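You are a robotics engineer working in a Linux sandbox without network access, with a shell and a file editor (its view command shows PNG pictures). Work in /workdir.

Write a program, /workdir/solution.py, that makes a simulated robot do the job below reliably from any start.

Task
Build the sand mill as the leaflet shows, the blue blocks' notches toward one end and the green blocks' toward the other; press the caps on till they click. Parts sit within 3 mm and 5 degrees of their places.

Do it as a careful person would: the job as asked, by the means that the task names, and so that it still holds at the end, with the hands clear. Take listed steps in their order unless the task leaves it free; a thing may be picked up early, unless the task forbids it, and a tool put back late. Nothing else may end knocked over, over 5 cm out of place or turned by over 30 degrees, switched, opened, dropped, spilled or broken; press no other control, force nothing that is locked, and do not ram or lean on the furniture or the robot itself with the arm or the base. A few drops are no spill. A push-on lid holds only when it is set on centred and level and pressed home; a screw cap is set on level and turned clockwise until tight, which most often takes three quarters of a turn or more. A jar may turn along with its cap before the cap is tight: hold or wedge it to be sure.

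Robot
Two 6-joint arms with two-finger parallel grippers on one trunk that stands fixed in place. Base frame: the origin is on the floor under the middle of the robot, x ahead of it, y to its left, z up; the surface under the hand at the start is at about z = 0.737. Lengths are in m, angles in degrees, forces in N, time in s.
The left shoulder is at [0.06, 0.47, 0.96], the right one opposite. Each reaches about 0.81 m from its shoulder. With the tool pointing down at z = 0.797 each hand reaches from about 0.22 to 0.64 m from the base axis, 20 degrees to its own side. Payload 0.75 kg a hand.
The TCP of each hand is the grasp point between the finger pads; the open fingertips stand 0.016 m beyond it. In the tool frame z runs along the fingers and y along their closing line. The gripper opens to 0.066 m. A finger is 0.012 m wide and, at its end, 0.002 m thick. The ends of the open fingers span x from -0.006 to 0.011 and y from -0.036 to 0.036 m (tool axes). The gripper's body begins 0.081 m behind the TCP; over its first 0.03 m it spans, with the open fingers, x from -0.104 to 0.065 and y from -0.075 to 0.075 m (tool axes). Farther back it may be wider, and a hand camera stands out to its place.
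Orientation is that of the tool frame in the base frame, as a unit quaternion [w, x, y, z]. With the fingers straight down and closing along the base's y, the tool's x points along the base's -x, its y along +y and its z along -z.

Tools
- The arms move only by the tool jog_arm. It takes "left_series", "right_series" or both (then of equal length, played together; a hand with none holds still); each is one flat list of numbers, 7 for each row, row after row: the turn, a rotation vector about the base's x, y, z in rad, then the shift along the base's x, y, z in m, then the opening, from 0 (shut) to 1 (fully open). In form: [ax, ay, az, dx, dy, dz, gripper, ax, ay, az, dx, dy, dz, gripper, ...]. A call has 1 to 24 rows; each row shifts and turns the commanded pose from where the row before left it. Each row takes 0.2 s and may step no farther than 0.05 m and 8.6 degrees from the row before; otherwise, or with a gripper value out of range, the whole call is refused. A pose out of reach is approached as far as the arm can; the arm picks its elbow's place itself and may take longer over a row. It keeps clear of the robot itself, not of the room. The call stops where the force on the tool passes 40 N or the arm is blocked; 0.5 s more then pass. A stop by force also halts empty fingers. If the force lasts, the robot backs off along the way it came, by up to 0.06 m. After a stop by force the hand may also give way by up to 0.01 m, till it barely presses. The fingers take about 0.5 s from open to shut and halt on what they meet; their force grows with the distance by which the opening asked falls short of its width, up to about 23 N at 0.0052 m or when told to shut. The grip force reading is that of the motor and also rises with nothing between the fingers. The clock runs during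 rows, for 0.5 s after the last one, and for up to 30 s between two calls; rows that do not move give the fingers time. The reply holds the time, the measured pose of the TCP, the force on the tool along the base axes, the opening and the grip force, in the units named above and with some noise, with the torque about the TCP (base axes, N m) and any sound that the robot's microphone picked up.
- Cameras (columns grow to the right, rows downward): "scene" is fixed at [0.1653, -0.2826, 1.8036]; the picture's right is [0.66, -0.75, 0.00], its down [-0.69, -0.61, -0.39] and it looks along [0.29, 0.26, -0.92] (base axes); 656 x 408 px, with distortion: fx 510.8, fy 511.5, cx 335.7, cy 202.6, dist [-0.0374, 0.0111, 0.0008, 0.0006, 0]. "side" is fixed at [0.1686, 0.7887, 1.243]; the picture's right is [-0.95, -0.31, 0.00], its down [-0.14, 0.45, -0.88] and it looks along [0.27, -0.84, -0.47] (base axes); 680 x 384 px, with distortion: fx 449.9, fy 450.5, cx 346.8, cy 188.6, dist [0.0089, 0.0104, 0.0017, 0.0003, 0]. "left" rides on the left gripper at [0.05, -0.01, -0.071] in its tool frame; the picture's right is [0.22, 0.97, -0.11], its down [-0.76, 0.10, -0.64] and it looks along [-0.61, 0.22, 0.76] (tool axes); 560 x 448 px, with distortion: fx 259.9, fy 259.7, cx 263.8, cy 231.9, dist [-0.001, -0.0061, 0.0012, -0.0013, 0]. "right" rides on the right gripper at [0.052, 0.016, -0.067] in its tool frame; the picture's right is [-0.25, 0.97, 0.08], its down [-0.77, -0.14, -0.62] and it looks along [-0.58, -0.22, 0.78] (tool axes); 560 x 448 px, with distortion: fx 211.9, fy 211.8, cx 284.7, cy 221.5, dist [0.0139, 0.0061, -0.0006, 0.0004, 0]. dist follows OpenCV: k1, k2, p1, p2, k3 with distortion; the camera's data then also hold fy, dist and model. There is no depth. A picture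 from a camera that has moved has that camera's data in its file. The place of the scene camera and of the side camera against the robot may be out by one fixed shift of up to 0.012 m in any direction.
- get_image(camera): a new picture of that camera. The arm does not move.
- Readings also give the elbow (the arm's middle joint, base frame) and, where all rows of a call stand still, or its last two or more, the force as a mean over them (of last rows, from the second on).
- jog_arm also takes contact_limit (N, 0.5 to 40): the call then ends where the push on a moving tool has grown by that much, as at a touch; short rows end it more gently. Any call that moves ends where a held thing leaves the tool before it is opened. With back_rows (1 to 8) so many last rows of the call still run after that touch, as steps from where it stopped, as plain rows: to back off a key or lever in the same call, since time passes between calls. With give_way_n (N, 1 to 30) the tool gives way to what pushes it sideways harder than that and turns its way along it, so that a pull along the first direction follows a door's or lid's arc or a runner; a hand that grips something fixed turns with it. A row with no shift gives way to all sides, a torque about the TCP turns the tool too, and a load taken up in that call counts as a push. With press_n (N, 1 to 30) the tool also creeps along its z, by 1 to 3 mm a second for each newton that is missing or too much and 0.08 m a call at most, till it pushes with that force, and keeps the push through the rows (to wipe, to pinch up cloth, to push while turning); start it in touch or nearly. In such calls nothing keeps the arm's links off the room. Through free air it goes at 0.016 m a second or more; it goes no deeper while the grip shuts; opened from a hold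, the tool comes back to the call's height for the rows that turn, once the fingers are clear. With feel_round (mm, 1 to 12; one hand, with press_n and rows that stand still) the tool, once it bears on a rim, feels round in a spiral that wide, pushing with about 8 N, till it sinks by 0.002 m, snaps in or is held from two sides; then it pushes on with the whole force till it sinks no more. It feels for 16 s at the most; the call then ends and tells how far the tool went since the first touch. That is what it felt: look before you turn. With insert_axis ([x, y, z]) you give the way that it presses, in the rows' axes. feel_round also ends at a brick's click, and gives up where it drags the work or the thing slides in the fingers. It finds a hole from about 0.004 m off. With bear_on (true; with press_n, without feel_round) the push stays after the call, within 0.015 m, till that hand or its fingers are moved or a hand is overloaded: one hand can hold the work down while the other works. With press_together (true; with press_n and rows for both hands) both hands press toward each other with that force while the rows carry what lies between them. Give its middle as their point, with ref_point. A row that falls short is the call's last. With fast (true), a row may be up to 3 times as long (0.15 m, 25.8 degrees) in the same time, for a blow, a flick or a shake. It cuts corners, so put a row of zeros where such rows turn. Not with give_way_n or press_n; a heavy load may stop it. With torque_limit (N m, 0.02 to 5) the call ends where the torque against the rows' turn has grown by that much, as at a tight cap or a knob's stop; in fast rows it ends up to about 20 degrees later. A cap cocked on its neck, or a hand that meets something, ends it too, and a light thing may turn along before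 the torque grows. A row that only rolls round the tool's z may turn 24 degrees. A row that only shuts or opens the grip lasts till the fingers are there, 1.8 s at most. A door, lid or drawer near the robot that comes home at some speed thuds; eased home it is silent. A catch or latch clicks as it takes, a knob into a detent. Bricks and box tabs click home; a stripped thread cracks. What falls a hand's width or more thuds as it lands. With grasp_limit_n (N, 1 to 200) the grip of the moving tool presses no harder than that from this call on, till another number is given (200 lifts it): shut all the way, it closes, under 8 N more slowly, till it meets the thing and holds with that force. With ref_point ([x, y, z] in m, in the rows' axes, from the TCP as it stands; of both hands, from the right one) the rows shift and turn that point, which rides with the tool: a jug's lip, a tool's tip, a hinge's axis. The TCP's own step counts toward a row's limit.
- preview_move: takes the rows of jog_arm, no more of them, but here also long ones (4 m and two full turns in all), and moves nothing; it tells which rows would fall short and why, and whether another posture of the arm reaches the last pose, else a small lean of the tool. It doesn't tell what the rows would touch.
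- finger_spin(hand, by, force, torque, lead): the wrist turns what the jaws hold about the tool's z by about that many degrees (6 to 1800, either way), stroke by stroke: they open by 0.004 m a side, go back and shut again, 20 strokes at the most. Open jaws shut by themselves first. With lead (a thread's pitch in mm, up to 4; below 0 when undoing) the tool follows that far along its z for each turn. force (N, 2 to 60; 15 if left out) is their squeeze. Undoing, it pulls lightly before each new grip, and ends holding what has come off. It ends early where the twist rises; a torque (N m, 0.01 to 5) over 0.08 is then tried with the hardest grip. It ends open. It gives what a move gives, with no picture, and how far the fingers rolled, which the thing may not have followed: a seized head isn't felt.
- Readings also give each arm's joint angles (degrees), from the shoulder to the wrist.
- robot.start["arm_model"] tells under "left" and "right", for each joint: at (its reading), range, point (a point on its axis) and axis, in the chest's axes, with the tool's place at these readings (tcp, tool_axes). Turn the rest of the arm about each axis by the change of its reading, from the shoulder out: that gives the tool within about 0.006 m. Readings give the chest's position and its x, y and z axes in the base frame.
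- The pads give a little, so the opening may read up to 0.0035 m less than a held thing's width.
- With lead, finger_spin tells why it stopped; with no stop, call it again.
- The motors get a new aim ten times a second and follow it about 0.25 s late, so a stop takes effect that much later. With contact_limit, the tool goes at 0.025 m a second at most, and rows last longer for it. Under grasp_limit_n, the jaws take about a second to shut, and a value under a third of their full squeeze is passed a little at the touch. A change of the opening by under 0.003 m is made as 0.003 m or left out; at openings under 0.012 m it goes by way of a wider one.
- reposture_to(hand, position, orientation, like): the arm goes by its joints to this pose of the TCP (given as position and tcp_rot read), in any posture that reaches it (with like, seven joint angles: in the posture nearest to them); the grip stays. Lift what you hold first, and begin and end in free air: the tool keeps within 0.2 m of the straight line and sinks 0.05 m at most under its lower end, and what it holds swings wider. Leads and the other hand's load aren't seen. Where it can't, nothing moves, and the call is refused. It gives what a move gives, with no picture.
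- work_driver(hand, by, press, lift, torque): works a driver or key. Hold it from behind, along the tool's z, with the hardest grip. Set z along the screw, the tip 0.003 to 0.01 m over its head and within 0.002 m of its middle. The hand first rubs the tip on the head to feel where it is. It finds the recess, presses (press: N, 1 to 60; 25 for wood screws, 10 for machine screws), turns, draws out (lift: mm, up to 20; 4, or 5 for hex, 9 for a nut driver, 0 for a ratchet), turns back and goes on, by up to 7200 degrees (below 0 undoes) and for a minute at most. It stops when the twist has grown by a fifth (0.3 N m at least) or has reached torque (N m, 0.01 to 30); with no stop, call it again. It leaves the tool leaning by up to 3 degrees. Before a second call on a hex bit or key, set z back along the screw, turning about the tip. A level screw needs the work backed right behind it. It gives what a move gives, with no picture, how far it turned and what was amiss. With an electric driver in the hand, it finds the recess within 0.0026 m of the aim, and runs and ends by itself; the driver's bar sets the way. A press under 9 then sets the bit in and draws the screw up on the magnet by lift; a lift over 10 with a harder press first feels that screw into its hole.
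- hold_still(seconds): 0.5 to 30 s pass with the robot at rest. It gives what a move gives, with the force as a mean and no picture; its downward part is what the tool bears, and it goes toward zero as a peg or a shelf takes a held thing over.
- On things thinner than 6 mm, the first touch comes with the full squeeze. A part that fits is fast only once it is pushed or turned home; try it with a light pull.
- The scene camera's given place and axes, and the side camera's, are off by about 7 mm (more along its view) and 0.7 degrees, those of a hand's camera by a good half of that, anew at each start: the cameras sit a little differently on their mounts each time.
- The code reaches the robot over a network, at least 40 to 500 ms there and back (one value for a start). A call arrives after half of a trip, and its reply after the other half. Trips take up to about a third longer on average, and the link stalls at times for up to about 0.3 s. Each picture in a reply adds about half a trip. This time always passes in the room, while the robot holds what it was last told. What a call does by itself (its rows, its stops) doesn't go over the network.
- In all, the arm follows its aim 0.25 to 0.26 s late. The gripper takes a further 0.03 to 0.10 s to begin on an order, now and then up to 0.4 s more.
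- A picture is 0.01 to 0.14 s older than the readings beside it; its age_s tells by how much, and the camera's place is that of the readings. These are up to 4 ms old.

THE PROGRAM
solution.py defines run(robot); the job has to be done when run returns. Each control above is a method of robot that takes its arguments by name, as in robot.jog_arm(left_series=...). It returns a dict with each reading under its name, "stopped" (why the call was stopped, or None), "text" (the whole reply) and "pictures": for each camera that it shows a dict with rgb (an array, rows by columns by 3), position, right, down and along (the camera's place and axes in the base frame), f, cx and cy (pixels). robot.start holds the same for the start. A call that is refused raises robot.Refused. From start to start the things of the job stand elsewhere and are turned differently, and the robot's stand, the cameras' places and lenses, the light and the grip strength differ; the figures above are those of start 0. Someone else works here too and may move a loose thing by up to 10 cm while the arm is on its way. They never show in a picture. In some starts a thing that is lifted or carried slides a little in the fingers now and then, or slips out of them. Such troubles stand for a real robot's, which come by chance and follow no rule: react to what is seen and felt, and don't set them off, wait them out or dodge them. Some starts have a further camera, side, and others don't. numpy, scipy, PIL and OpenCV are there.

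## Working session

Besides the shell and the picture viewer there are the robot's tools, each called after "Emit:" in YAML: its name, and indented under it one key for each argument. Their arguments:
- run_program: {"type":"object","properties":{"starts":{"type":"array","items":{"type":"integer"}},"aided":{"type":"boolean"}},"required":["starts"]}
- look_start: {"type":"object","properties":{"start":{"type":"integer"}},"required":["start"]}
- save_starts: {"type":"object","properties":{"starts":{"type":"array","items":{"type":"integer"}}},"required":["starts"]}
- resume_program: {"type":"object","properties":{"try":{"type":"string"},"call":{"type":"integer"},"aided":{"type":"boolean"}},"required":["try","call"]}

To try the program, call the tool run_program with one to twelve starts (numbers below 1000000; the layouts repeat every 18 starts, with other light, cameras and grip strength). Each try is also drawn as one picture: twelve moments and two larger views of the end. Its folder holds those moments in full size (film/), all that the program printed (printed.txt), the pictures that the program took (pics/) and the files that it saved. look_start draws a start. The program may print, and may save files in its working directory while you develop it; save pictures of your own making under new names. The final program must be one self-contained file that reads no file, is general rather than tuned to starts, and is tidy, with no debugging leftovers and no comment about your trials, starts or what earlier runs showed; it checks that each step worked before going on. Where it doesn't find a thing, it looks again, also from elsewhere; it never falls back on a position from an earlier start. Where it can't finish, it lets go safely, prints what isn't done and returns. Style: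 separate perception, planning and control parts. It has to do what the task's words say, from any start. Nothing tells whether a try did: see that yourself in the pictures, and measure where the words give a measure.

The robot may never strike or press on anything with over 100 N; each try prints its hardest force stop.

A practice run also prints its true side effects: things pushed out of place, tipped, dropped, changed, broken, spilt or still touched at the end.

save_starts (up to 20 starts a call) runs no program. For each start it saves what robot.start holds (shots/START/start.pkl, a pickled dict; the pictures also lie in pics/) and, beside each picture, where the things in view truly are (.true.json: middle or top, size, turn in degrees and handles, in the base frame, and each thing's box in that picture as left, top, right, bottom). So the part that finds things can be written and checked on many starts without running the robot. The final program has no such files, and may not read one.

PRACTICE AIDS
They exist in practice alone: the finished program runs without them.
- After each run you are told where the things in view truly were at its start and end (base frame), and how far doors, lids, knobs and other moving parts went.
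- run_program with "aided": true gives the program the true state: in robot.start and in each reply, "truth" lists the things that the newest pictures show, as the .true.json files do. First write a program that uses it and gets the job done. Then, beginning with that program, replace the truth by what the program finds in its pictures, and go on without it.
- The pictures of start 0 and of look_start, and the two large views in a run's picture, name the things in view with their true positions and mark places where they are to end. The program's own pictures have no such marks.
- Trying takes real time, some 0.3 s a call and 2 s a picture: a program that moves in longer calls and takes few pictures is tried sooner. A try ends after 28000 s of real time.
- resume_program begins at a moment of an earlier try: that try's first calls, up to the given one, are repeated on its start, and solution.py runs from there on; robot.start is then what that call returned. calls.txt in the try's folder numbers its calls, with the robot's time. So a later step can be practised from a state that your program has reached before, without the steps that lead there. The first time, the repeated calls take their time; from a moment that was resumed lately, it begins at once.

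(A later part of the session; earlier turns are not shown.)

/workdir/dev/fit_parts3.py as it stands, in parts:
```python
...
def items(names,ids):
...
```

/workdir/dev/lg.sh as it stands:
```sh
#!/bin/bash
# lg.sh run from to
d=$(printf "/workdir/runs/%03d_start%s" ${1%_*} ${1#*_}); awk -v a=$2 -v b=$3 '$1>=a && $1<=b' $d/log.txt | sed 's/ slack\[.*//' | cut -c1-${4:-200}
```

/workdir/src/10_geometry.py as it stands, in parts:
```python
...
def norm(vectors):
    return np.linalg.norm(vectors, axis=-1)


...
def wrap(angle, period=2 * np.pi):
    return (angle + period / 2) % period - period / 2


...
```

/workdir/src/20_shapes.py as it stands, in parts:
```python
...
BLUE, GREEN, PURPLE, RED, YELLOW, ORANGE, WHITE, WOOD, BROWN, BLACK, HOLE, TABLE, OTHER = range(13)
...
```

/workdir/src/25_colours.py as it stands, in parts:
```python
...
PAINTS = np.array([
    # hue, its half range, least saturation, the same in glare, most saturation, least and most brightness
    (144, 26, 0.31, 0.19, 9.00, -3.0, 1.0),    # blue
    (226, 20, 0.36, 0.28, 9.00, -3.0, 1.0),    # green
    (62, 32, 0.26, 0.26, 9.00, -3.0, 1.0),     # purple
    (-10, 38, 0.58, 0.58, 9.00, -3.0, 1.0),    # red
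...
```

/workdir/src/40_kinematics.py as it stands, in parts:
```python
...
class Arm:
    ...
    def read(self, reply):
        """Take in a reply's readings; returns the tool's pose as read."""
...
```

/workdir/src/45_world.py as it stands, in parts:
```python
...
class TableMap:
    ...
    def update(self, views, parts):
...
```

```bash
cd /workdir && dev/lg.sh 31_157 127 175 200; grep -c "TRANSFER base" runs/0{22,23,25,30,31}_*/log.txt | tr '\n' ' ' | sed 's/runs\///g; s/\/log.txt//g'
```

```text
 127 257 see ss bas 75/79 d[0. 0. -0.] e[2.5 -4.3 0.5]-1.0
 127 257 TRANSFER base right table cost 1.6 from [475.5 -72.3] to [370. -75.] spot [-46. -36. 45.] tilt 45 lean 0
 127 257 seize
 133 274 see r bas 80 d[0. 0.9 3.2] e[3.5 -1.1 0.5]-1.0
 134 277 glide z785 miss [-0.1 -0. 0.2 -1.3 0.8 -0.6] F [-7.8 -6.1 4.3]
 135 277 see r bas 77 d[-0.2 0.3 -0.1] e[3.7 -1.2 0.5]-1.1
 135 277 settle 0 [0.1 -0.2 0. -1.2 0.7 -0.8]
 136 279 grip 0.0 -> 9.2
 138 283 glide z786 miss [-0.1 0.2 -0.1 -0.1 0.1 -0.7] F [-4.5 -3.1 3.8]
 139 283 see r bas 40 d[-0.2 0.4 -1.1] e[-10.8 2.6 0.6]14.1
 139 283 see r bas 80 d[-2.3 1.9 -0.7] e[1.9 -1. 0.6]0.0
 139 283 release
 140 286 grip 23.8 -> 24.1
 142 288 see r bas 78 d[0.1 -0.2 0.3] e[1.7 -0.7 0.6]0.2
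 144 288 see ss bas 86/75 d[-0.4 1. -2.8] e[2.7 -3.5 0.5]-0.2
 144 288 TRANSFER base right table cost 2.2 from [460.7 -79.5] to [370. -50.] spot [-46. -36. 45.] tilt 45 lean 0
 144 288 seize
 147 293 see r bas 78 d[-0.1 0.9 2.8] e[3.6 -0.8 0.5]-0.3
 148 296 glide z785 miss [0.2 0.2 -0. 0.6 0.5 -0.6] F [-6.1 -5.8 6.6]
 149 296 see r bas 76 d[-0.1 0.2 -0.2] e[3.8 -0.9 0.5]-0.4
 149 296 settle 0 [0.1 0. -0.1 0.7 0.3 -0.9]
 150 298 grip 0.0 -> 9.2
 152 302 glide z786 miss [0. 0.1 -0.3 0.6 0.7 -0.3] F [-7.6 -5.3 4.8]
 153 302 see r bas 36 d[-0.2 0.4 -0.3] e[-12.8 4.4 0.6]15.8
 153 302 see r bas 80 d[-4.7 4.1 -1.7] e[2.1 -0.7 0.6]-0.7
 153 302 release
 154 304 grip 23.8 -> 24.1
 156 306 see r bas 76 d[0.1 -0.3 0.3] e[1.8 -0.4 0.6]-0.6
 158 306 see ss bas 88/73 d[-0.5 1.4 -2.9] e[3.2 -3.3 0.5]-1.1
 158 306 TRANSFER base right table cost 1.8 from [452.2 -80.3] to [345. -25.] spot [-46. -36. 45.] tilt 45 lean 0
 158 306 seize
 161 312 see r bas 81 d[-0.1 1. 2.5] e[4.2 -0.8 0.5]-1.2
 162 315 glide z785 miss [0. 0. -0.1 -0.4 0.5 -0.8] F [-5.3 -5.7 5.1]
 163 315 see r bas 79 d[0.1 0.1 0. ] e[4.2 -0.8 0.5]-1.1
 163 315 settle 0 [-0.3 -0.2 0. -0.2 0.5 -0.8]
 164 317 grip 0.0 -> 9.2
 166 321 glide z786 miss [-0.1 0.1 -0.1 -0.2 0.3 -0.2] F [-3.6 -2. 3.7]
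 167 321 see r bas 35 d[-0.3 0.7 -0.6] e[-14. 6.6 0.6]17.7
 167 321 see r bas 41 d[-1. 1.5 -2.2] e[-2.1 1.1 0.6]5.0
 167 321 see r bas 42 d[2.1 -1.6 -0.5] e[-28.2 8.1 0.5]32.1
 167 321 see r bas 67 d[4. -2.4 1.3] e[4.2 -1.4 0.6]-2.0
 167 321 release
 168 323 grip 23.8 -> 24.1
 170 325 see r bas 79 d[1.3 -1.3 1.9] e[2.9 0.5 0.6]-0.7
 172 325 see ss bas 86/80 d[-0.3 0.3 -2.8] e[3.2 -2.4 0.5]-1.0
 172 325 TRANSFER base right table cost 2.6 from [442.2 -76.4] to [370. -50.] spot [-46. -36. 45.] tilt 45 lean 0
 172 325 seize
 175 332 see r bas 76 d[0.3 0.5 -0.4] e[3.7 -2.7 0.5]-0.7
022_start118:3 022_start119:1 022_start120:3 022_start121:1 022_start122:1 022_start123:0 022_start124:1 022_start125:2 023_start126:4 023_start127:1 023_start129:0 023_start130:2 023_start131:1 023_start132:3 023_start133:1 023_start134:1 023_start135:4 025_start136:1 025_start137:3 025_start138:2 025_start139:7 025_start140:1 025_start141:0 025_start142:1 025_start143:1 030_start144:1 030_start145:1 030_start146:1 030_start147:0 030_start148:1 030_start149:1 030_start150:4 030_start151:1 031_start152:1 031_start153:8 031_start154:1 031_start155:1 031_start156:2 031_start157:6 
```

```bash
cd /workdir && cat src/75_handling* src/80_job* src/55_planner* src/60_control*
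```

```text
# =====================================================================================
# Control: handling one part
# =====================================================================================

class Handling:
    """Carries out a transfer."""

    def __init__(self, crew, transfer):
        self.crew, self.world, self.transfer = crew, crew.world, transfer
        self.arm, self.part, self.grasp = transfer.arm, transfer.part, transfer.grasp
        self.drive = crew.drives[self.arm]
        self.cameras = [self.arm.name]
        self.lifted = None    # the posture over the place that the part came from

    def run(self):
        try:
            if self.part.kind is BASE:
                self.drag()
            elif self.part.seat:
                self.push_home()
            elif not self.transfer.lift:
                self.nudge()
            else:
                self.take()
                self.insert() if self.transfer.seat else self.put_down()
        except Exception:
            self.back_out()
            raise

    def back_out(self):
        """Set down what is still held; else draw the hand clear and have the part looked for."""
        for way_of_letting_go in (self.set_aside, self.lay_down):
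            if self.arm.load and self.drive.gripped is not None:
                with contextlib.suppress(Setback):
                    return way_of_letting_go()
        if not self.part.seat:
            self.world.lose(self.part)
        self.release()

    def observe(self, **options):
        views = self.crew.observe(self.cameras, self.part, **options)
        if self.arm.load and norm(self.slippage() / spreads(11, 9)) > 1:
            raise Setback(f"the {self.part.kind.name} has slid in the fingers")
        return views

    def slippage(self):
        scale = self.world.scale
        return miss_at(inverse(self.arm.hold), self.grasp.tool(scale), self.grasp.spot * scale)

    def check_surroundings(self, views):
        self.world.audit(views)
        if self.world.last_seen:
            raise Setback(f"the {next(iter(self.world.last_seen)).name} has been moved")

    def seize(self):
        """Go to the part, watching it, and shut the fingers on it. Returns its pose in the tool's frame."""
        crew, arm, part, scale = self.crew, self.arm, self.part, self.world.scale
        grip = self.transfer.symmetry @ self.grasp.tool(scale, coming=True)
        planned = part.frame @ grip
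        crew.park(self.world.other(arm))
        self.drive.opening = self.grasp.opening(scale)
        crew.go(arm, self.transfer.way_in[0])
        back = arm.tool(self.transfer.way_in[0])[:3, 3] - planned[:3, 3]
        for offset in [40] * int(norm(back) > 70 * MM) + [18] * self.grasp.snug + [0]:
            self.check_surroundings(self.observe(reaches=(12, 6, 3, 2)))
            if norm(twist_between(planned, part.frame @ grip) / spreads(8, 10)) > 1:
                raise Setback(f"the {part.kind.name} has been moved")
            target = shifted(part.frame @ grip, offset * MM * unit(back))
            crew.glide(arm, target)
            if self.grasp.snug:
                self.drive.settle(target, target[:3, 3], spreads(2, 1), tries=5)
        self.observe()
        target = part.frame @ grip
        self.drive.settle(target, target[:3, 3], spreads(2.5, 2), tries=4)
        self.drive.grip(0.0)
        if not -5 * MM < arm.opening - self.grasp.width * scale < 3 * MM:
            raise Setback(f"the fingers didn't shut on the {part.kind.name}")
        self.drive.gripped = arm.opening
        in_plane = twist_between(pose(), inverse(arm.tool()) @ target) * (0, 1, 0, 1, 0, 1)
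        return twisted(pose(), in_plane) @ inverse(self.grasp.tool(scale))

    def take(self):
        self.arm.hold = self.seize()
        self.arm.load = self.part
        self.crew.glide(self.arm, shifted(self.arm.tool(), self.transfer.lift * UP), 12 * MM)
        self.lifted = self.arm.angles

    def check_hold(self):
        """See how the part sits in the fingers. If it has slid (True), make sure that it can still go to its place."""
        arm, transfer = self.arm, self.transfer
        if not self.world.find_hold(arm, self.crew.look(arm.name)) and self.part.kind is not CAP:    # fingers may hide a cap
            raise Setback(f"the {self.part.kind.name} isn't seen in the fingers")
        if norm(self.slippage() / spreads(5, 4)) < 1:
            return False
        place = self.world.seat_frame(transfer.seat) if transfer.seat else transfer.place
        if (transfer.seat and norm(self.slippage()[3:]) > 7 * MM) or not transfer.redirect([place], 0.0, transfer.rise):
            raise Setback(f"the {self.part.kind.name} has slid too far in the fingers")
        self.grasp = self.grasp.as_held(arm.hold, self.world.scale)
        return True

    def release(self):
        """Open the fingers and draw the hand clear."""
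        arm, world = self.arm, self.world
        world.carry_loads()
        arm.load = None
        self.drive.grip(self.grasp.opening(world.scale))
        obstacles = surroundings(world, self.grasp.snug and self.part) + world.other(arm).bodies()
        gap = clearances(arm.bodies(arm.angles[None]), obstacles)[0]
        way, _ = way_out(arm, arm.tool(), arm.opening, obstacles, min(gap, TIGHT) - 3 * MM)
        if way is None:
            way = passable(arm, line(arm, arm.tool(), -50 * MM * arm.tool()[:3, 2]))
        if len(way) > 1:
            self.drive.follow(way[1:], 16 * MM)

    def drag(self):
        """Slide the base by a post, a little raised. It may swivel in the fingers, so it is watched on the way."""
        world, arm, base = self.world, self.arm, self.part
        hold = self.seize()
        tools = shifted(slide(base.frame, self.transfer.goal) @ inverse(hold), 6 * MM * UP)
        for leg in np.array_split(passable(arm, arm.solve(tools)), 3):
            self.drive.follow([arm.angles, *leg], 8 * MM)
            self.crew.glide(arm, shifted(arm.tool(), (base.frame - arm.tool() @ hold)[2, 3] * UP), 4 * MM)
            carried, post = arm.tool() @ hold, carry(arm.tool(), PINCH[None])[0]
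            swivelled = pose(turn(2, np.array([0, -12, 12, -24, 24, -36, 36]) * DEG), post) @ shifted(carried, -post)
            base.frame = world.standing(BASE, 0, heading(carried), carried[:3, 3])
            if not world.refit(self.crew.look(arm.name), base, world.standing(BASE, 0, heading(swivelled), swivelled[:, :3, 3])):
                raise Setback("the base hasn't followed the hand")
            if abs(wrap(heading(base.frame) - heading(carried))) > 12 * DEG:
                break
        self.release()
        self.observe(reaches=WIDE)

    def nudge(self):
        """Push the part over the table with the fingertips, and have it looked for."""
        crew, arm, scale = self.crew, self.arm, self.world.scale
        crew.park(self.world.other(arm))
        self.drive.opening = self.grasp.opening(scale)
        crew.go(arm, self.transfer.way_in[0])
        self.check_surroundings(self.observe())
        start, end = np.array([self.part.frame, self.transfer.goal]) @ self.grasp.tool(scale)
        for tool in (start, end, slide(start, end)[-3]):
            crew.glide(arm, tool, 6 * MM)
        self.part.frame = self.transfer.goal
        self.release()
        self.world.lose(self.part)

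    def goal_at(self, height):
        return shifted(self.transfer.goal, height * UP)

    def tool_at(self, height):
        """The tool's pose that holds the part so far above its goal."""
        return self.goal_at(height) @ inverse(self.arm.hold)

    def height(self):
        """How far above its goal the part is, at the end that has farthest to go."""
        corners = self.part.shape.outline * self.world.scale
        return (carry(self.arm.tool() @ self.arm.hold, corners) - carry(self.transfer.goal, corners))[:, 2].max()

    def carry_over(self):
        posture = self.arm.solve(self.tool_at(self.transfer.rise))
        if not np.isfinite(posture).all():
            raise Setback(f"the place of the {self.part.kind.name} is out of reach")
        self.crew.go(self.arm, posture)

    def bring(self):
        self.check_hold()
        self.carry_over()
        if self.check_hold():
            self.carry_over()

    def put_down(self):
        self.bring()
        self.crew.glide(self.arm, self.tool_at(8 * MM), 12 * MM)
        self.crew.glide(self.arm, self.tool_at(-2 * MM), 5 * MM)
        self.release()
        self.part.frame = self.transfer.place
        self.part.stance = self.world.stance_of(self.part)
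        self.observe(reaches=WIDE)

    def set_aside(self):
        """Lift the part clear of the mill, and put it on the table instead."""
        arm, transfer = self.arm, self.transfer
        if transfer.seat and in_the_way(self.world, self.part):
            self.crew.glide(arm, shifted(arm.tool(), (transfer.rise - self.height()) * UP), 10 * MM)
        transfer.seat, self.cameras = None, [arm.name]
        self.crew.park(self.world.other(arm))
        for stance in table_stances(self.part.kind):
            if transfer.redirect(*clearings(self.world, self.part, stance), LIFT):
                return self.put_down()
        raise Setback(f"no place for the {self.part.kind.name}")

    def lay_down(self):
        """Take the part back, lower it as it hangs till it rests on something, and let go."""
        arm = self.arm
        if self.lifted is not None:
            with contextlib.suppress(Setback):
                self.crew.go(arm, self.lifted)
        while self.part.at(arm.tool() @ arm.hold).place(self.part.shape.corners)[:, 2].min() > self.world.table.level:
            target = shifted(arm.tool(), -8 * MM * UP)
            self.crew.glide(arm, target, 5 * MM)
            if arm.tool()[2, 3] - target[2, 3] > 5 * MM:
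                break
        self.release()
        self.world.lose(self.part)

    def post_observer(self):
        """Bring the other hand's camera to where it sees the part meet the mill."""
        world, arm, seat = self.world, self.arm, self.transfer.seat
        entry = self.goal_at(seat.travel * world.scale)
        hover = arm.solve(self.tool_at(seat.travel * world.scale + 5 * MM))
        column = line(arm, self.tool_at(0.0), self.transfer.rise * UP, 50 * MM)
        retreat = line(arm, self.tool_at(0.0), -0.1 * self.tool_at(0.0)[:3, 2], 50 * MM)
        swept = [body for angles in np.vstack([column, retreat]) if np.isfinite(angles).all() for body in arm.bodies(angles)]
        points = self.part.at(entry).place(self.part.kind.coat[:40])
        observer = world.other(arm)
        posture = plan_viewpoint(world, observer, entry[:3, 3], points, arm.bodies(hover), 20,
                                 other_eyes=[(arm.tool(hover) @ arm.mount)[:3, 3]], keep_clear=swept)
        if posture is None or plan_path(world, observer, posture) is None:
            self.cameras += list(world.fixed_cameras)
        else:
            self.crew.drives[observer].opening = FULL_OPENING
            self.crew.go(observer, posture)
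            self.cameras.append(observer.name)

    def observe_at_mill(self, **options):
        """Measure the part against the mill; for a cap, against its post's tip above all."""
        world, seat = self.world, self.transfer.seat
        landmarks = [world.base] + [part for part in world.of_kind(BRIDGE) if part.seat]
        focus = self.goal_at(seat.travel * world.scale)[:3, 3] if seat.kind is CAP else None
        return self.observe(landmarks=landmarks, focus=focus, **options)

    def align(self, height, aside):
        """Hold the part square over its seat."""
        half_span = norm(self.part.shape.high - self.part.shape.low) / 2
        across = 0.6 if self.part.kind is CAP else 1.0
        tolerances = spreads(min(1.25 * MM / half_span / DEG, 3.0), np.array([across, across, 2.5]))
        for _ in range(4):
            self.drive.settle(shifted(self.tool_at(height), aside), self.goal_at(height)[:3, 3], tolerances, tries=6)
            self.observe_at_mill()
            goal = shifted(self.goal_at(height), aside)
            if norm(twist_between(self.arm.tool() @ self.arm.hold, goal) / tolerances) < 1.3:
                return

    def lower(self, aside):
        """Go down till the part is at its seat (True) or something holds it up."""
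        aim = max(self.height() - 14 * MM, 0.0)
        self.crew.glide(self.arm, shifted(self.tool_at(aim), aside), 4 * MM)
        self.observe_at_mill()
        while self.height() < aim + 4.5 * MM:
            if not aim:
                return True
            aim = max(aim - 20 * MM, 0.0)
            self.crew.glide(self.arm, self.tool_at(aim), 9 * MM)
        self.observe_at_mill()
        return self.height() < 4.5 * MM

    def press(self, clicks):
        """Bear down harder and harder till the cap has clicked, and ease off."""
        angles, point, force = self.arm.angles, self.part.middle, 0
        while self.drive.clicks == clicks and force < 36:
            force += 6
            self.drive.bear_down(angles, point, force - np.array([4, 2, 0, 0]))
        if self.drive.clicks > clicks:
            self.arm.load, self.part.seat, self.part.fast = None, self.transfer.seat, True
        self.drive.bear_down(self.arm.angles, point, np.linspace(force, 0, 4))

    def insert(self):
        world, part, clicks = self.world, self.part, self.drive.clicks
        self.bring()
        self.post_observer()
        world.audit(self.observe_at_mill(reaches=WIDE))
        hover = self.transfer.seat.travel * world.scale + 6 * MM
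        for attempt in range(7):
            aside = turn(2, 137.5 * DEG * attempt)[:, 0] * 0.6 * MM * np.sqrt(max(attempt - 1, 0))
            self.crew.glide(self.arm, shifted(self.tool_at(hover), aside), 10 * MM)
            self.align(hover, aside)
            if self.lower(aside):
                break
            hover = min(self.height(), self.transfer.seat.travel * world.scale) + 6 * MM
        else:
            raise Setback(f"the {part.kind.name} doesn't go on")
        if not part.fast:
            self.press(clicks)
        self.release()
        if not part.seat:
            part.stance = None
            self.observe_at_mill()
            world.note_if_seated(part)
        if not part.seat:
            raise Setback(f"the {part.kind.name} doesn't sit right")

    def push_home(self):
        """Press a cap that is already on its post with the shut fingertips."""
        tool = self.grasp.tool(self.world.scale)
        tips = carry(tool, FINGERTIP)
        tip = tips[tips[:, 2] < tips[:, 2].min() + MM].mean(0)
        self.arm.hold = inverse(shifted(tool, self.part.shape.high * self.world.scale * UP - tip))
        self.crew.park(self.world.other(self.arm))
        self.drive.opening = 0.0
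        self.carry_over()
        self.post_observer()
        self.observe_at_mill(reaches=WIDE)
        self.crew.glide(self.arm, self.tool_at(6 * MM), 10 * MM)
        self.align(6 * MM, np.zeros(3))
        clicks = self.drive.clicks
        self.crew.glide(self.arm, self.tool_at(0.0), 4 * MM)
        self.press(clicks)
        self.crew.glide(self.arm, self.tool_at(self.transfer.rise))
        if not self.part.fast:
            raise Setback("the cap doesn't click")


# =====================================================================================
# The job
# =====================================================================================

MOST_TRANSFERS, MOST_SETBACKS_IN_A_ROW = 70, 10


def build(crew):
    """Fill the seats in the leaflet's order."""
    world, planner, setbacks = crew.world, Planner(crew.world), 0
    for _ in range(MOST_TRANSFERS):
        transfer = None
        try:
            crew.refresh()
            if seat := world.next_seat():
                transfer = planner.next_transfer(seat)
                if transfer is None:
                    for part in [part for part in world.loose() if part.kind is seat.kind][:1]:
                        world.lose(part)
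                    raise Setback(f"no way to fit the {seat.kind.name}")
                Handling(crew, transfer).run()
                setbacks = 0 if transfer.seat else setbacks
        except (Setback, ValueError) as setback:    # the latter from a fit or a plan with nothing to go by
            print("Setback:", setback)
            setbacks += 1
            if transfer:
                planner.note_failure(transfer)
        if world.next_seat() is None or setbacks == MOST_SETBACKS_IN_A_ROW:
            return


def run(robot):
    crew = Crew(robot)
    try:
        crew.survey()
        build(crew)
        crew.park(*crew.world.arms)
    except Exception as trouble:
        print("Stopped:", repr(trouble))
    undone = [seat.kind.name for seat in crew.world.open_seats()]
    print("Not fitted: " + ", ".join(undone) if undone else "The sand mill is built.")


# =====================================================================================
# Planning: what to do next
# =====================================================================================

class Planner:
    """Chooses each transfer from the scene as it is now."""

    def __init__(self, world):
        self.world = world
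        self.siting_steps, self.nudges = 8, 0
        self.doubts = {kind: np.zeros((2, len(kind.grasps))) for kind in KINDS}    # for each hand and grasp

    def note_failure(self, transfer):
        if transfer.grasp in transfer.part.kind.grasps:
            self.doubts[transfer.part.kind][transfer.choice] += 1.5

    def _clearing(self, part, keep_clear=()):
        return plan_clearing(self.world, part, keep_clear, self.doubts[part.kind])

    def _siting(self):
        """A step toward having the base where both arms can work on it."""
        world = self.world
        site, in_way = plan_site(world)
        if in_way:
            return self._clearing(in_way[0], [world.work_space(frame) for frame in slide(world.base.frame, site, 4)])
        return None if site is world.base.frame else plan_drag(world, site, self.doubts[BASE])

    def _options(self, seat):
        world = self.world
        if self.siting_steps:
            transfer = self._siting()
            self.siting_steps = self.siting_steps - 1 if transfer else 0
            yield transfer
        movable = [part for part in world.loose() if part.kind.grasps]
        parts = [world.seated(seat)] if world.seated(seat) else [part for part in movable if part.kind is seat.kind]
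        yield from (self._clearing(part) for part in movable if in_the_way(world, part) and [part] != parts)
        yield plan_fitting(world, seat, parts, self.doubts[seat.kind])
        for part in (part for part in parts if not part.seat):
            yield self._clearing(part, [part])
            for other in movable:
                if other is not part and part.distance(other.place(other.shape.skin)).min() < 45 * MM:
                    yield self._clearing(other, [world.work_space(world.standing(BASE, 0, heading(part.frame), part.middle))])
            self.nudges += 1
            if self.nudges <= 12:
                yield plan_nudge(world, part, self.nudges)

    def next_transfer(self, seat):
        return next(filter(None, self._options(seat)), None)


# =====================================================================================
# Control: driving soft joints that sag and stick
# =====================================================================================

class Setback(Exception):
    """A step didn't work out; the scene has to be looked at again."""


class Drive:
    """Moves one arm so that its readings follow given joint angles."""

    SAG = np.array([0.0, 0.17, 0.11, 0.6, 0.35, 0.0]) * DEG            # per N m
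    PLAY = np.array([0.2, 0.27, 0.38, 0.12, 0.08, 0.2]) * DEG          # by which a joint trails its aim
    PLAY_UNDER_LOAD = np.array([0.0, 0.05, 0.0, 0.0, 0.0, 0.0]) * DEG  # per N m
    LONGEST_ROW = np.array([[8.4 * DEG], [49 * MM]])

    def __init__(self, robot, arm):
        self.robot, self.arm = robot, arm
        self.command, self.in_command = None, False    # the commanded pose, and whether it is known for sure
        self.opening = FULL_OPENING
        self.trims = np.zeros((2, 6))    # learnt additions to the aim, going back and going forth
        self.gripped = None              # the opening at which the fingers met what they hold
        self.clicks = 0

    def _aims(self, path, leans, loads=0.0):
        """The poses to command, with each joint leaning from -1 to 1 against its friction and bearing a further load."""
        torques = weight_torques(link_frames(self.arm.shoulder, path)) + loads
        play = self.PLAY + self.PLAY_UNDER_LOAD * abs(torques)
        trims = self.trims.mean(0) + leans * np.diff(self.trims, axis=0) / 2
        return link_frames(self.arm.shoulder, path - self.SAG * torques + leans * play + trims)[-1]

    def _set_command(self, command):
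        """Rows are relative, and long moves and stops shift their sum; this sets the commanded pose outright."""
        self.command = command
        with contextlib.suppress(self.robot.Refused):
            self.arm.read(self.robot.reposture_to(
                hand=self.arm.name, position=command[:3, 3].tolist(), like=self.arm.readings,
                orientation=np.roll(Rotation.from_matrix(command[:3, :3]).as_quat(), 1).tolist()))
            self.in_command = True

    def _send(self, aims):
        if not self.in_command:
            self._set_command(self._aims(self.arm.angles[None], 0)[0])
        aims = np.concatenate([slide(start, end, int(norm(twist_between(start, end).reshape(2, 3) / self.LONGEST_ROW).max()) + 2)[1:]
                               for start, end in zip([self.command, *aims], aims)])
        for first in range(0, len(aims), 24):
            poses = np.concatenate([[self.command], aims[first:first + 24]])
            rows = np.column_stack([twist_between(poses[:-1], poses[1:]).round(7),
                                    np.full(len(poses) - 1, self.opening / FULL_OPENING)])
            try:
                reply = self.robot.jog_arm(**{self.arm.name + "_series": rows.ravel().tolist()})
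            except self.robot.Refused as refusal:
                raise Setback(f"a move was refused: {refusal}") from refusal
            self.arm.read(reply)
            trouble = reply["stopped"] or ("out of reach" if "out of reach" in reply["text"] else "")
            self.command, self.in_command = poses[-1], not trouble
            self.clicks += bool(re.search(r"heard.*(snap|click)", reply["text"]))
            if self.gripped is not None and ("left the tool" in trouble or self.arm.opening < self.gripped / 2 - 0.3 * MM):
                self.gripped, trouble = None, "the part slipped out of the fingers"
            if trouble:
                raise Setback(f"{self.arm.name} arm: {trouble}")

    def follow(self, waypoints, step=40 * MM, learn=0.0):
        """Go through joint angles, the tool by at most a step in each row."""
        path = [self.arm.angles]
        for waypoint in waypoints:
            tools = self.arm.tool(np.linspace(path[-1], waypoint, 9))
            twists = 8 * twist_between(tools[:-1], tools[1:])
            rows = max(norm(twists[:, 3:]).max() / step, norm(twists[:, :3]).max() / min(5.5 * DEG, 8 * step),
                       abs(waypoint - path[-1]).max() / (8 * DEG))
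            path.extend(np.linspace(path[-1], waypoint, int(rows) + 2)[1:])
        leans = [np.zeros(6)]
        for change in np.diff(path, axis=0):
            leans.append((leans[-1] + change / (0.05 * DEG)).clip(-1, 1))
        leans[0] = leans[1]
        aims = self._aims(np.array(path), np.array(leans))
        self._send(np.concatenate([aims, aims[-1:]]) if step > 10 * MM else aims)
        if step > 20 * MM:
            self._set_command(self.command)
        shares = np.array([1 - leans[-1], 1 + leans[-1]]) / 2
        self.trims += learn * (0.25 + 0.75 * shares) * (path[-1] - self.arm.angles).clip(-0.5 * DEG, 0.5 * DEG)
        self.trims = self.trims.clip(-0.7 * DEG, 0.7 * DEG)

    def settle(self, target, point, tolerances, tries=10):
        """Nudge the tool till its turn, and its shift at a point, are within tolerances of a pose."""
        for _ in range(tries):
            miss = miss_at(self.arm.tool(), target, point) / tolerances
            if norm(miss) < 1:
                return
            effects = jacobian(self.arm.frames(self.arm.angles), point) / tolerances[:, None]
            self.follow([self.arm.angles + fewest_joints(effects, miss)], 5 * MM, learn=0.35)
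            if norm(miss_at(self.arm.tool(), target, point)[3:]) > 9 * MM:
                raise Setback(f"something is in the {self.arm.name} hand's way")

    def bear_down(self, angles, point, forces):
        """From a posture in which the tool rests on a point, push straight down with one force after the other."""
        loads = np.outer(forces, UP @ jacobian(self.arm.frames(angles), point)[3:])
        self._send(self._aims(np.tile(angles, (len(forces), 1)), (-loads * self.SAG / self.PLAY).clip(-1, 1), loads))

    def grip(self, opening):
        self.opening, self.gripped = opening, None
        self._send(np.array([self.command] * 3))


def miss_at(frame, target, point):
    """The twist that takes a frame to its target, with the shift as it is at a point near the target."""
    twist = twist_between(frame, target)
    twist[3:] += np.cross(twist[:3], point - target[:3, 3])
    return twist


def fewest_joints(effects, miss):
    """Joint steps that undo a miss. No heavy joint moves without need, since each move scatters."""
    best, least = None, np.inf
    for heavy in itertools.product((0, 1), repeat=3):
        moved = effects * (heavy + (1, 1, 1))
        step = np.linalg.solve(moved.T @ moved + np.eye(6) / (3 * DEG) ** 2, moved.T @ miss)
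        left = np.sum((miss - moved @ step) ** 2) + np.sum((moved * 0.1 * DEG) ** 2)
        if left < least:
            best, least = step, left
    return best
```

```bash
cd /workdir && export OMP_NUM_THREADS=1 OPENBLAS_NUM_THREADS=1 && cat > /tmp/h.py <<'E'
exec(open('/workdir/dev/load.py').read())
D={}
for f in glob.glob('out/hue*.pkl'): D.update(pickle.load(open(f,'rb')))
names='BLUE GREEN PURPLE RED YELLOW ORANGE WHITE WOOD BROWN'.split()
def lk(t,P):
    red,blue,light=t.T; hue,spread,palest,glaring,deepest,darkest,lightest=P
    palest = palest + (glaring - palest) * np.clip((light + 0.4) / 0.4, 0, 1); depth=np.hypot(red,blue)
    m=np.array([np.maximum((spread - abs(wrap(np.degrees(np.arctan2(blue, red)) - hue, 360))) / 12, (0.09 - depth) / 0.05),(depth - palest) / 0.1, (deepest - depth) / 0.1, (light - darkest) / 0.3, (lightest - light) / 0.3])
    return np.clip(m.min(0)+.5,0,1).mean()
for p,n in enumerate(names):
    R=[]
    for d,A in sorted(D.items()):
        A=A.astype(float); t=A[(A[:,3]==p)&(A[:,5]<2),:3]; m=np.median(t,0); P=PAINTS[p].copy(); h=np.degrees(np.arctan2(m[1],m[0]))
        a=lk(t,P); P[0]=h; R.append((wrap(h-PAINTS[p,0],360),norm(m[:2]),m[2],a,lk(t,P)))
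    R=np.array(R); print(n,PAINTS[p,1:5])
    for k,l in enumerate(('hue','sat','light','like','like2')): print('   ',l,np.percentile(R[:,k],[0,5,25,50,75,95,100]))
E
python3 /tmp/h.py; sed -n 100,171p src/22_kinds.py
```

```text
BLUE [26.    0.31  0.19  9.  ]
    hue [-16.64  -5.75  -0.78   4.4   10.96  15.09  19.36]
    sat [0.43 0.52 0.59 0.66 0.69 0.76 0.77]
    light [-0.95 -0.84 -0.7  -0.63 -0.52 -0.37 -0.34]
    like [0.87 0.92 0.96 0.97 0.98 0.99 1.  ]
    like2 [0.93 0.94 0.97 0.98 0.99 0.99 1.  ]
GREEN [20.    0.36  0.28  9.  ]
    hue [-9.72 -8.3  -5.16 -2.08  1.47  6.79  8.12]
    sat [0.66 0.77 0.83 0.89 0.98 1.16 1.21]
    light [-0.96 -0.91 -0.82 -0.74 -0.62 -0.52 -0.49]
    like [0.91 0.93 0.97 0.98 0.99 1.   1.  ]
    like2 [0.94 0.95 0.98 0.99 0.99 1.   1.  ]
PURPLE [32.    0.26  0.26  9.  ]
    hue [-15.18 -13.39  -8.33  -6.1   -3.36   0.88   6.69]
    sat [0.47 0.54 0.61 0.67 0.71 0.78 0.8 ]
    light [-0.71 -0.67 -0.56 -0.49 -0.43 -0.36 -0.33]
    like [0.69 0.71 0.77 0.8  0.82 0.85 0.86]
    like2 [0.69 0.71 0.76 0.79 0.82 0.84 0.85]
RED [38.    0.58  0.58  9.  ]
    hue [-30.66 -27.72 -14.63  -2.47   4.57  12.48  15.11]
    sat [0.86 0.88 0.94 1.03 1.1  1.19 1.27]
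    light [-1.2  -1.11 -0.76 -0.68 -0.6  -0.46 -0.31]
    like [0.75 0.79 0.91 0.93 0.95 0.97 0.98]
    like2 [0.9  0.9  0.93 0.95 0.96 0.97 0.98]
YELLOW [17.    0.42  0.42  9.  ]
    hue [-10.99  -4.38  -1.26   2.23   5.17   8.82  14.49]
    sat [0.65 0.67 0.77 0.84 0.93 1.08 1.18]
    light [-0.56 -0.48 -0.27 -0.1  -0.01  0.12  0.18]
    like [0.61 0.73 0.87 0.91 0.94 0.97 0.99]
    like2 [0.65 0.8  0.9  0.93 0.95 0.96 0.98]
ORANGE [35.    0.48  0.48  9.  ]
    hue [-24.05 -20.88 -15.76  -7.89   8.46  15.48  17.63]
    sat [0.78 0.84 0.93 1.03 1.16 1.4  1.56]
    light [-1.05 -0.96 -0.78 -0.69 -0.58 -0.48 -0.41]
    like [0.87 0.88 0.93 0.94 0.96 0.98 0.99]
    like2 [0.87 0.89 0.93 0.95 0.97 0.98 0.99]
WHITE [100.    -1.    -1.     0.23]
    hue [-93.16 -84.73 -63.45 -47.21 -28.93  27.67  36.97]
    sat [0.02 0.04 0.06 0.09 0.1  0.13 0.13]
    light [-0.14 -0.05  0.13  0.28  0.36  0.44  0.48]
    like [0.74 0.82 0.91 0.95 0.96 0.98 0.98]
    like2 [0.82 0.88 0.93 0.96 0.98 0.99 0.99]
WOOD [26.    0.17  0.17  0.75]
    hue [-20.4  -15.71  -8.86  -4.63   0.07  10.68  12.5 ]
    sat [0.29 0.3  0.36 0.39 0.43 0.48 0.51]
    light [-0.05 -0.03  0.02  0.1   0.19  0.26  0.3 ]
    like [0.83 0.85 0.94 0.95 0.96 0.97 0.98]
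    like2 [0.92 0.94 0.95 0.96 0.97 0.98 0.98]
BROWN [24.    0.3   0.3   1.05]
    hue [-17.31 -16.55  -8.04   1.58   8.49  16.64  17.94]
    sat [0.39 0.41 0.51 0.54 0.57 0.67 0.7 ]
    light [-0.92 -0.75 -0.62 -0.57 -0.52 -0.41 -0.25]
    like [0.78 0.8  0.86 0.9  0.91 0.93 0.94]
    like2 [0.85 0.85 0.89 0.91 0.92 0.94 0.94]
        self.stances = [pose(None, height * MM * UP)]
        for axis, angle in tumbles:
            rotation = turn(axis, angle * DEG)
            self.stances.append(pose(rotation, -(shape.corners @ rotation[2]).min() * UP))

    def yaws(self, stance, step):
        """The different turns that the part can have in a stance, by steps of so many degrees."""
        upward = self.stances[stance][2, :3]
        repeats = np.sum(upward @ self.symmetries[:, :3, :3] @ upward > 0.9999)
        return np.arange(0, 360 / repeats, step) * DEG

    def coat(self):
        """Some points just under the surface where that has the part's own colour."""
        coloured = Shape([solid for solid in self.shape.solids if solid.paint == self.paint])
        points = np.argwhere(abs(coloured.field + 2 * MM) <= 1.01 * MM) * coloured.CELL + coloured.low - coloured.RANGE
        return np.random.default_rng(0).permutation(points)[:200]


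WHEEL_SPINS = (spins(1, 72)[:, None] @ spins(2, 2)).reshape(-1, 4, 4)
BLOCK_TUMBLES = ((0, 90), (0, -90), (1, 90), (1, -90), (0, 180))
BASE = Kind("base", base_shape(), WOOD, 1, spins(2, 2), [
    grasp for x, y in POSTS for bearing in range(0, 360, 20)
    for grasp in fan((x, y, 45), 10, (45, 60), bearing=bearing)])
BLUE_BLOCK = Kind("blue block", block_shape(BLUE_HEIGHT, BLUE), BLUE, 2, spins(2, 1),
                  block_grasps(BLUE_HEIGHT), tumbles=BLOCK_TUMBLES)
GREEN_BLOCK = Kind("green block", block_shape(GREEN_HEIGHT, GREEN), GREEN, 2, spins(2, 1),
                   block_grasps(GREEN_HEIGHT), tumbles=BLOCK_TUMBLES)
RED_WHEEL = Kind("red wheel", wheel_shape(40, RED), RED, 1, WHEEL_SPINS,
                 wheel_grasps(31), 52, ((0, 0), (0, 40)))
YELLOW_WHEEL = Kind("yellow wheel", wheel_shape(30, YELLOW), YELLOW, 1, WHEEL_SPINS,
                    wheel_grasps(21), 52, ((0, 0), (0, 41)))
BRIDGE = Kind("bridge", bridge_shape(), WHITE, 1, spins(2, 2), bridge_grasps(), tumbles=((0, 90), (1, 90), (0, 180)))
CAP = Kind("cap", cap_shape(), PURPLE, 4, spins(2, 36), cap_grasps(), tumbles=((1, 90), (1, 123), (1, 157), (0, 180)))
HOPPER = Kind("hopper", hopper_shape(), ORANGE, 1, spins(2, 2), hopper_grasps(), tumbles=((1, 60), (0, 180), (0, 90)))
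WHEEL_REST = Kind("wheel rest", rest_shape(), BROWN, 1, spins(2, 1), [])
WHEELS, BLOCKS = (RED_WHEEL, YELLOW_WHEEL), (BLUE_BLOCK, GREEN_BLOCK)
KINDS = (BASE, BLUE_BLOCK, GREEN_BLOCK, BRIDGE, HOPPER, WHEEL_REST, RED_WHEEL, YELLOW_WHEEL, CAP)


class Seat:
    """A part's place in the frame of the mill's base, and the height at which it first meets the mill (mm)."""

    def __init__(self, kind, position, entry, yaw=0):
        self.kind, self.position, self.yaw = kind, np.array(position) * MM, yaw * DEG
        self.travel = (entry - position[2]) * MM
        self.rise = (POST_TOP + (28 if kind in WHEELS else 18) - position[2]) * MM

    def pose(self, scale):
        return pose(turn(2, self.yaw), self.position * scale)


BLUE_TOP = PLATE_TOP + BLUE_HEIGHT
GREEN_TOP = BLUE_TOP + GREEN_HEIGHT
BRIDGE_TOP = GREEN_TOP + BRIDGE_HEIGHT
LEAFLET = (
    [Seat(BLUE_BLOCK, (0, sign * POST_Y, PLATE_TOP), POST_TOP) for sign in SIGNS]
    + [Seat(RED_WHEEL, (NOTCH_X, 0, BLUE_TOP - NOTCH_DEPTH + AXLE_RADIUS), BLUE_TOP + AXLE_RADIUS)]
    + [Seat(GREEN_BLOCK, (0, sign * POST_Y, BLUE_TOP), POST_TOP, 180) for sign in SIGNS]
    + [Seat(YELLOW_WHEEL, (-NOTCH_X, 0, GREEN_TOP - NOTCH_DEPTH + AXLE_RADIUS), GREEN_TOP + AXLE_RADIUS),
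       Seat(BRIDGE, (0, 0, GREEN_TOP), POST_TOP)]
    + [Seat(CAP, (x, y, BRIDGE_TOP), POST_TOP) for x, y in POSTS]
    + [Seat(HOPPER, (0, 0, BRIDGE_TOP - SPIGOT + 1.8), BRIDGE_TOP)])


class Part(Body):
    """A part is held, at its seat in the mill, in one of its stances on the table, or (stance None) lies anyhow."""

    def __init__(self, kind, frame, size, stance=0):
        super().__init__(kind.shape, frame, size)
        self.kind, self.stance, self.seat = kind, stance, None
        self.fast = kind is not CAP    # a cap is fast only once it has clicked
```

```bash
cd /workdir && cp -r src old/src_ctx10a && cat dev/ed.py dev/ov.py dev/resume.py dev/t_survey.py dev/build.py
```

```text
import re
def sub(f,a,b,n=1):
    p='/workdir/'+(f if '/' in f else 'src/'+[x for x in __import__('os').listdir('/workdir/src') if x.startswith(f)][0]); s=open(p).read()
    assert s.count(a)>=1 and (n==0 or s.count(a)==n),(f,s.count(a),a); open(p,'w').write(s.replace(a,b))
def redef(f,name,new,cls=None):
    """replace a def/class (by name; optional class) with new text"""
    p='/workdir/src/'+[x for x in __import__('os').listdir('/workdir/src') if x.startswith(f)][0]; s=open(p).read()
    import ast; t=ast.parse(s); pool=t.body if cls is None else [c for c in t.body if getattr(c,'name','')==cls][0].body
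    N=[n for n in pool if getattr(n,'name','')==name] or [n for c in t.body if isinstance(c,ast.ClassDef) for n in c.body if getattr(n,'name','')==name]
    assert len(N)==1,(name,len(N)); n=N[0]; L=s.split('\n'); a=min([n.lineno]+[d.lineno for d in n.decorator_list])-1
    if new.strip(): L[a:n.end_lineno]=new.strip('\n').split('\n')
    else:
        while a and not L[a-1].strip(): a-=1
        del L[a:n.end_lineno]
    open(p,'w').write('\n'.join(L))
exec(open('/workdir/dev/load.py').read())
# ov.py run zoom crop n...
R=Run(sys.argv[1]); k=int(sys.argv[2]); c=int(sys.argv[3]); ims=[]
for n in map(int,sys.argv[4:]):
    W,V,q=R.world(n,True); P=[W.parts[i] for i in q['which']]; r=W.track(V,P,*q['a'],**q['k']); print(q['n'],{p.kind.name:np.round(m,2) for p,m in r.items()})
    for v in V:
        O=[Outline(v,p,W.parts,4) for p in P]; [o.search(2) for o in O]
        if c:
            ctr=v.project(P[0].middle[None])[0]; x,y=np.clip(ctr-c/2,0,v.size-c).astype(int); ims.append(draw(v,O,k)[y*k:(y+c)*k,x*k:(x+c)*k])
        else: ims.append(draw(v,O,k))
mont(ims,min(len(ims),max(1,1400//ims[0].shape[1])),'/workdir/out/a.png')


# ---- practice harness: go on from a recorded state (out/resume.txt: folder, call of the snapshot) ----
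import pickle as _pk
_D,_N=open('/workdir/out/resume.txt').read().split(); _D='/workdir/runs/'+_D
_ORIG=_pk.load(open(_D+'/rec.pkl','rb'))[0]; _winit=World.__init__
World.__init__=lambda W,start:_winit(W,{**start,'pictures':_ORIG['pictures']})
def _restore(crew):
    W=crew.world; snaps,table=_pk.load(open(_D+'/snaps.pkl','rb')); q=[q for q in snaps if q['n']<=int(_N)][-1]
    W.size.values=q['size']; W.level.values=q['level']; W.fixed_cameras=q['fixed']; W.table=TableMap.__new__(TableMap); W.table.__dict__=table
    for k,f,st,se in q['parts']:
        p=Part(KINDS[k],f,W.size,st); p.seat=None if se is None else LEAFLET[se]; p.fast|=bool(p.seat); W.parts.append(p)
    for a,x in zip(W.arms,q['arms']):
        a.errors.values=x['errors']; a.mount=x['mount']; a.lens.frame=a.mount; a.lens.clear=1-a.lens.covered(a.hand(pose(),FULL_OPENING)[:2],5)
    W.last_seen=dict.fromkeys(W.missing())
Crew.survey=_restore
exec(open('/workdir/dev/load.py').read())
ims=[]
for d in sys.argv[1:]:
    start,log,_=record(d); W=World(start); shots=[]; s=int(d.split('start')[-1]); t0=time.time()
    for name,kw,o in log:
        if name=='get_image': shots.append((kw['camera'],pic(o['pictures'][kw['camera']]),last))
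        else: last=o
    for a in W.arms:
        m0=a.mount; r=calibrate_mount(a,[(p,o[a.name+'_grip_width']) for c,p,o in shots if c==a.name][-3:])
    V=[]
    for c,p,o in shots:
        for a in W.arms: a.read(o)
        if min(a.opening for a in W.arms)>0.06: V.append(W.view(c,p))
    t1=time.time(); W.register(V); t2=time.time(); W.calibrate(V)
    for k in KINDS: W.discover(k,V)
    t3=time.time(); W.calibrate(V); t4=time.time()
    T=truth(s); print(s,'t',np.diff([t0,t1,t2,t3,t4]),'scale',round(W.scale,4),round(true_scale(T),4),'z',(W.level.values-true_table(T))*1000,len(W.parts))
    E=[]
    for t in T:
        if t['name'] in KN:
            P=W.of_kind(KN[t['name']]); p=min(P,key=lambda p:norm(p.middle-t['centre'])) if P else None
            if p is None or norm(p.middle-t['centre'])>0.03: print('MISSING',t['name'],t['centre']); continue
            E.append(np.r_[t['centre'][:2],(p.middle-t['centre'])[:2]*1000,0 if p.kind is CAP else wrap(heading(p.frame)/DEG-t['yaw'],180)])
    E=np.array(E); A=np.vstack([np.c_[np.ones(len(E)),0*E[:,0],-E[:,1],E[:,0]],np.c_[0*E[:,0],np.ones(len(E)),E[:,0],E[:,1]]]); b=np.r_[E[:,2],E[:,3]]; x=np.linalg.lstsq(A,b,rcond=None)[0]
    print('  gauge',x,'max res',abs(A@x-b).max().round(1),'yaw',E[:,4].round(1))
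    R=np.array([twist_between(v.arm.tool(v.angles)@v.arm.mount,v.frame)*U for v in V if v.arm]); print('  slack',np.sqrt((R**2).mean(0)))
    tm=TableMap(W.level.values[0],V,W.parts); im=cv2.applyColorMap((tm.heights[::-1,::-1]*900).astype(np.uint8),cv2.COLORMAP_JET); im[tm.inland[::-1,::-1]>0]=255
    for p in W.parts:
        c=((p.place(p.shape.skin)[:,:2]-tm.CORNER)/tm.CELL+.5).astype(int); im[109-c[:,0],199-c[:,1]]=0
    ims.append(im)
mont(ims,1,f'/workdir/out/tm{s}.png',2.5)
import sys,glob,time,os
# build.py [final] [extra files...]
a=sys.argv[1:]; s=''.join(open(f).read() for f in sorted(glob.glob('/workdir/src/*.py')))
if a[:1]!=['final']:
    tag=time.strftime('%d%H%M%S'); s+=''.join(open('/workdir/dev/'+f+'.py').read() for f in a+['hooks'])+f'BUILD="{tag}"\n'
    os.makedirs('/workdir/old/builds',exist_ok=True); open(f'/workdir/old/builds/{tag}.py','w').write(s)
open('/workdir/solution.py','w').write(s); compile(s,'solution.py','exec'); print(len(s.splitlines()),'lines')
```

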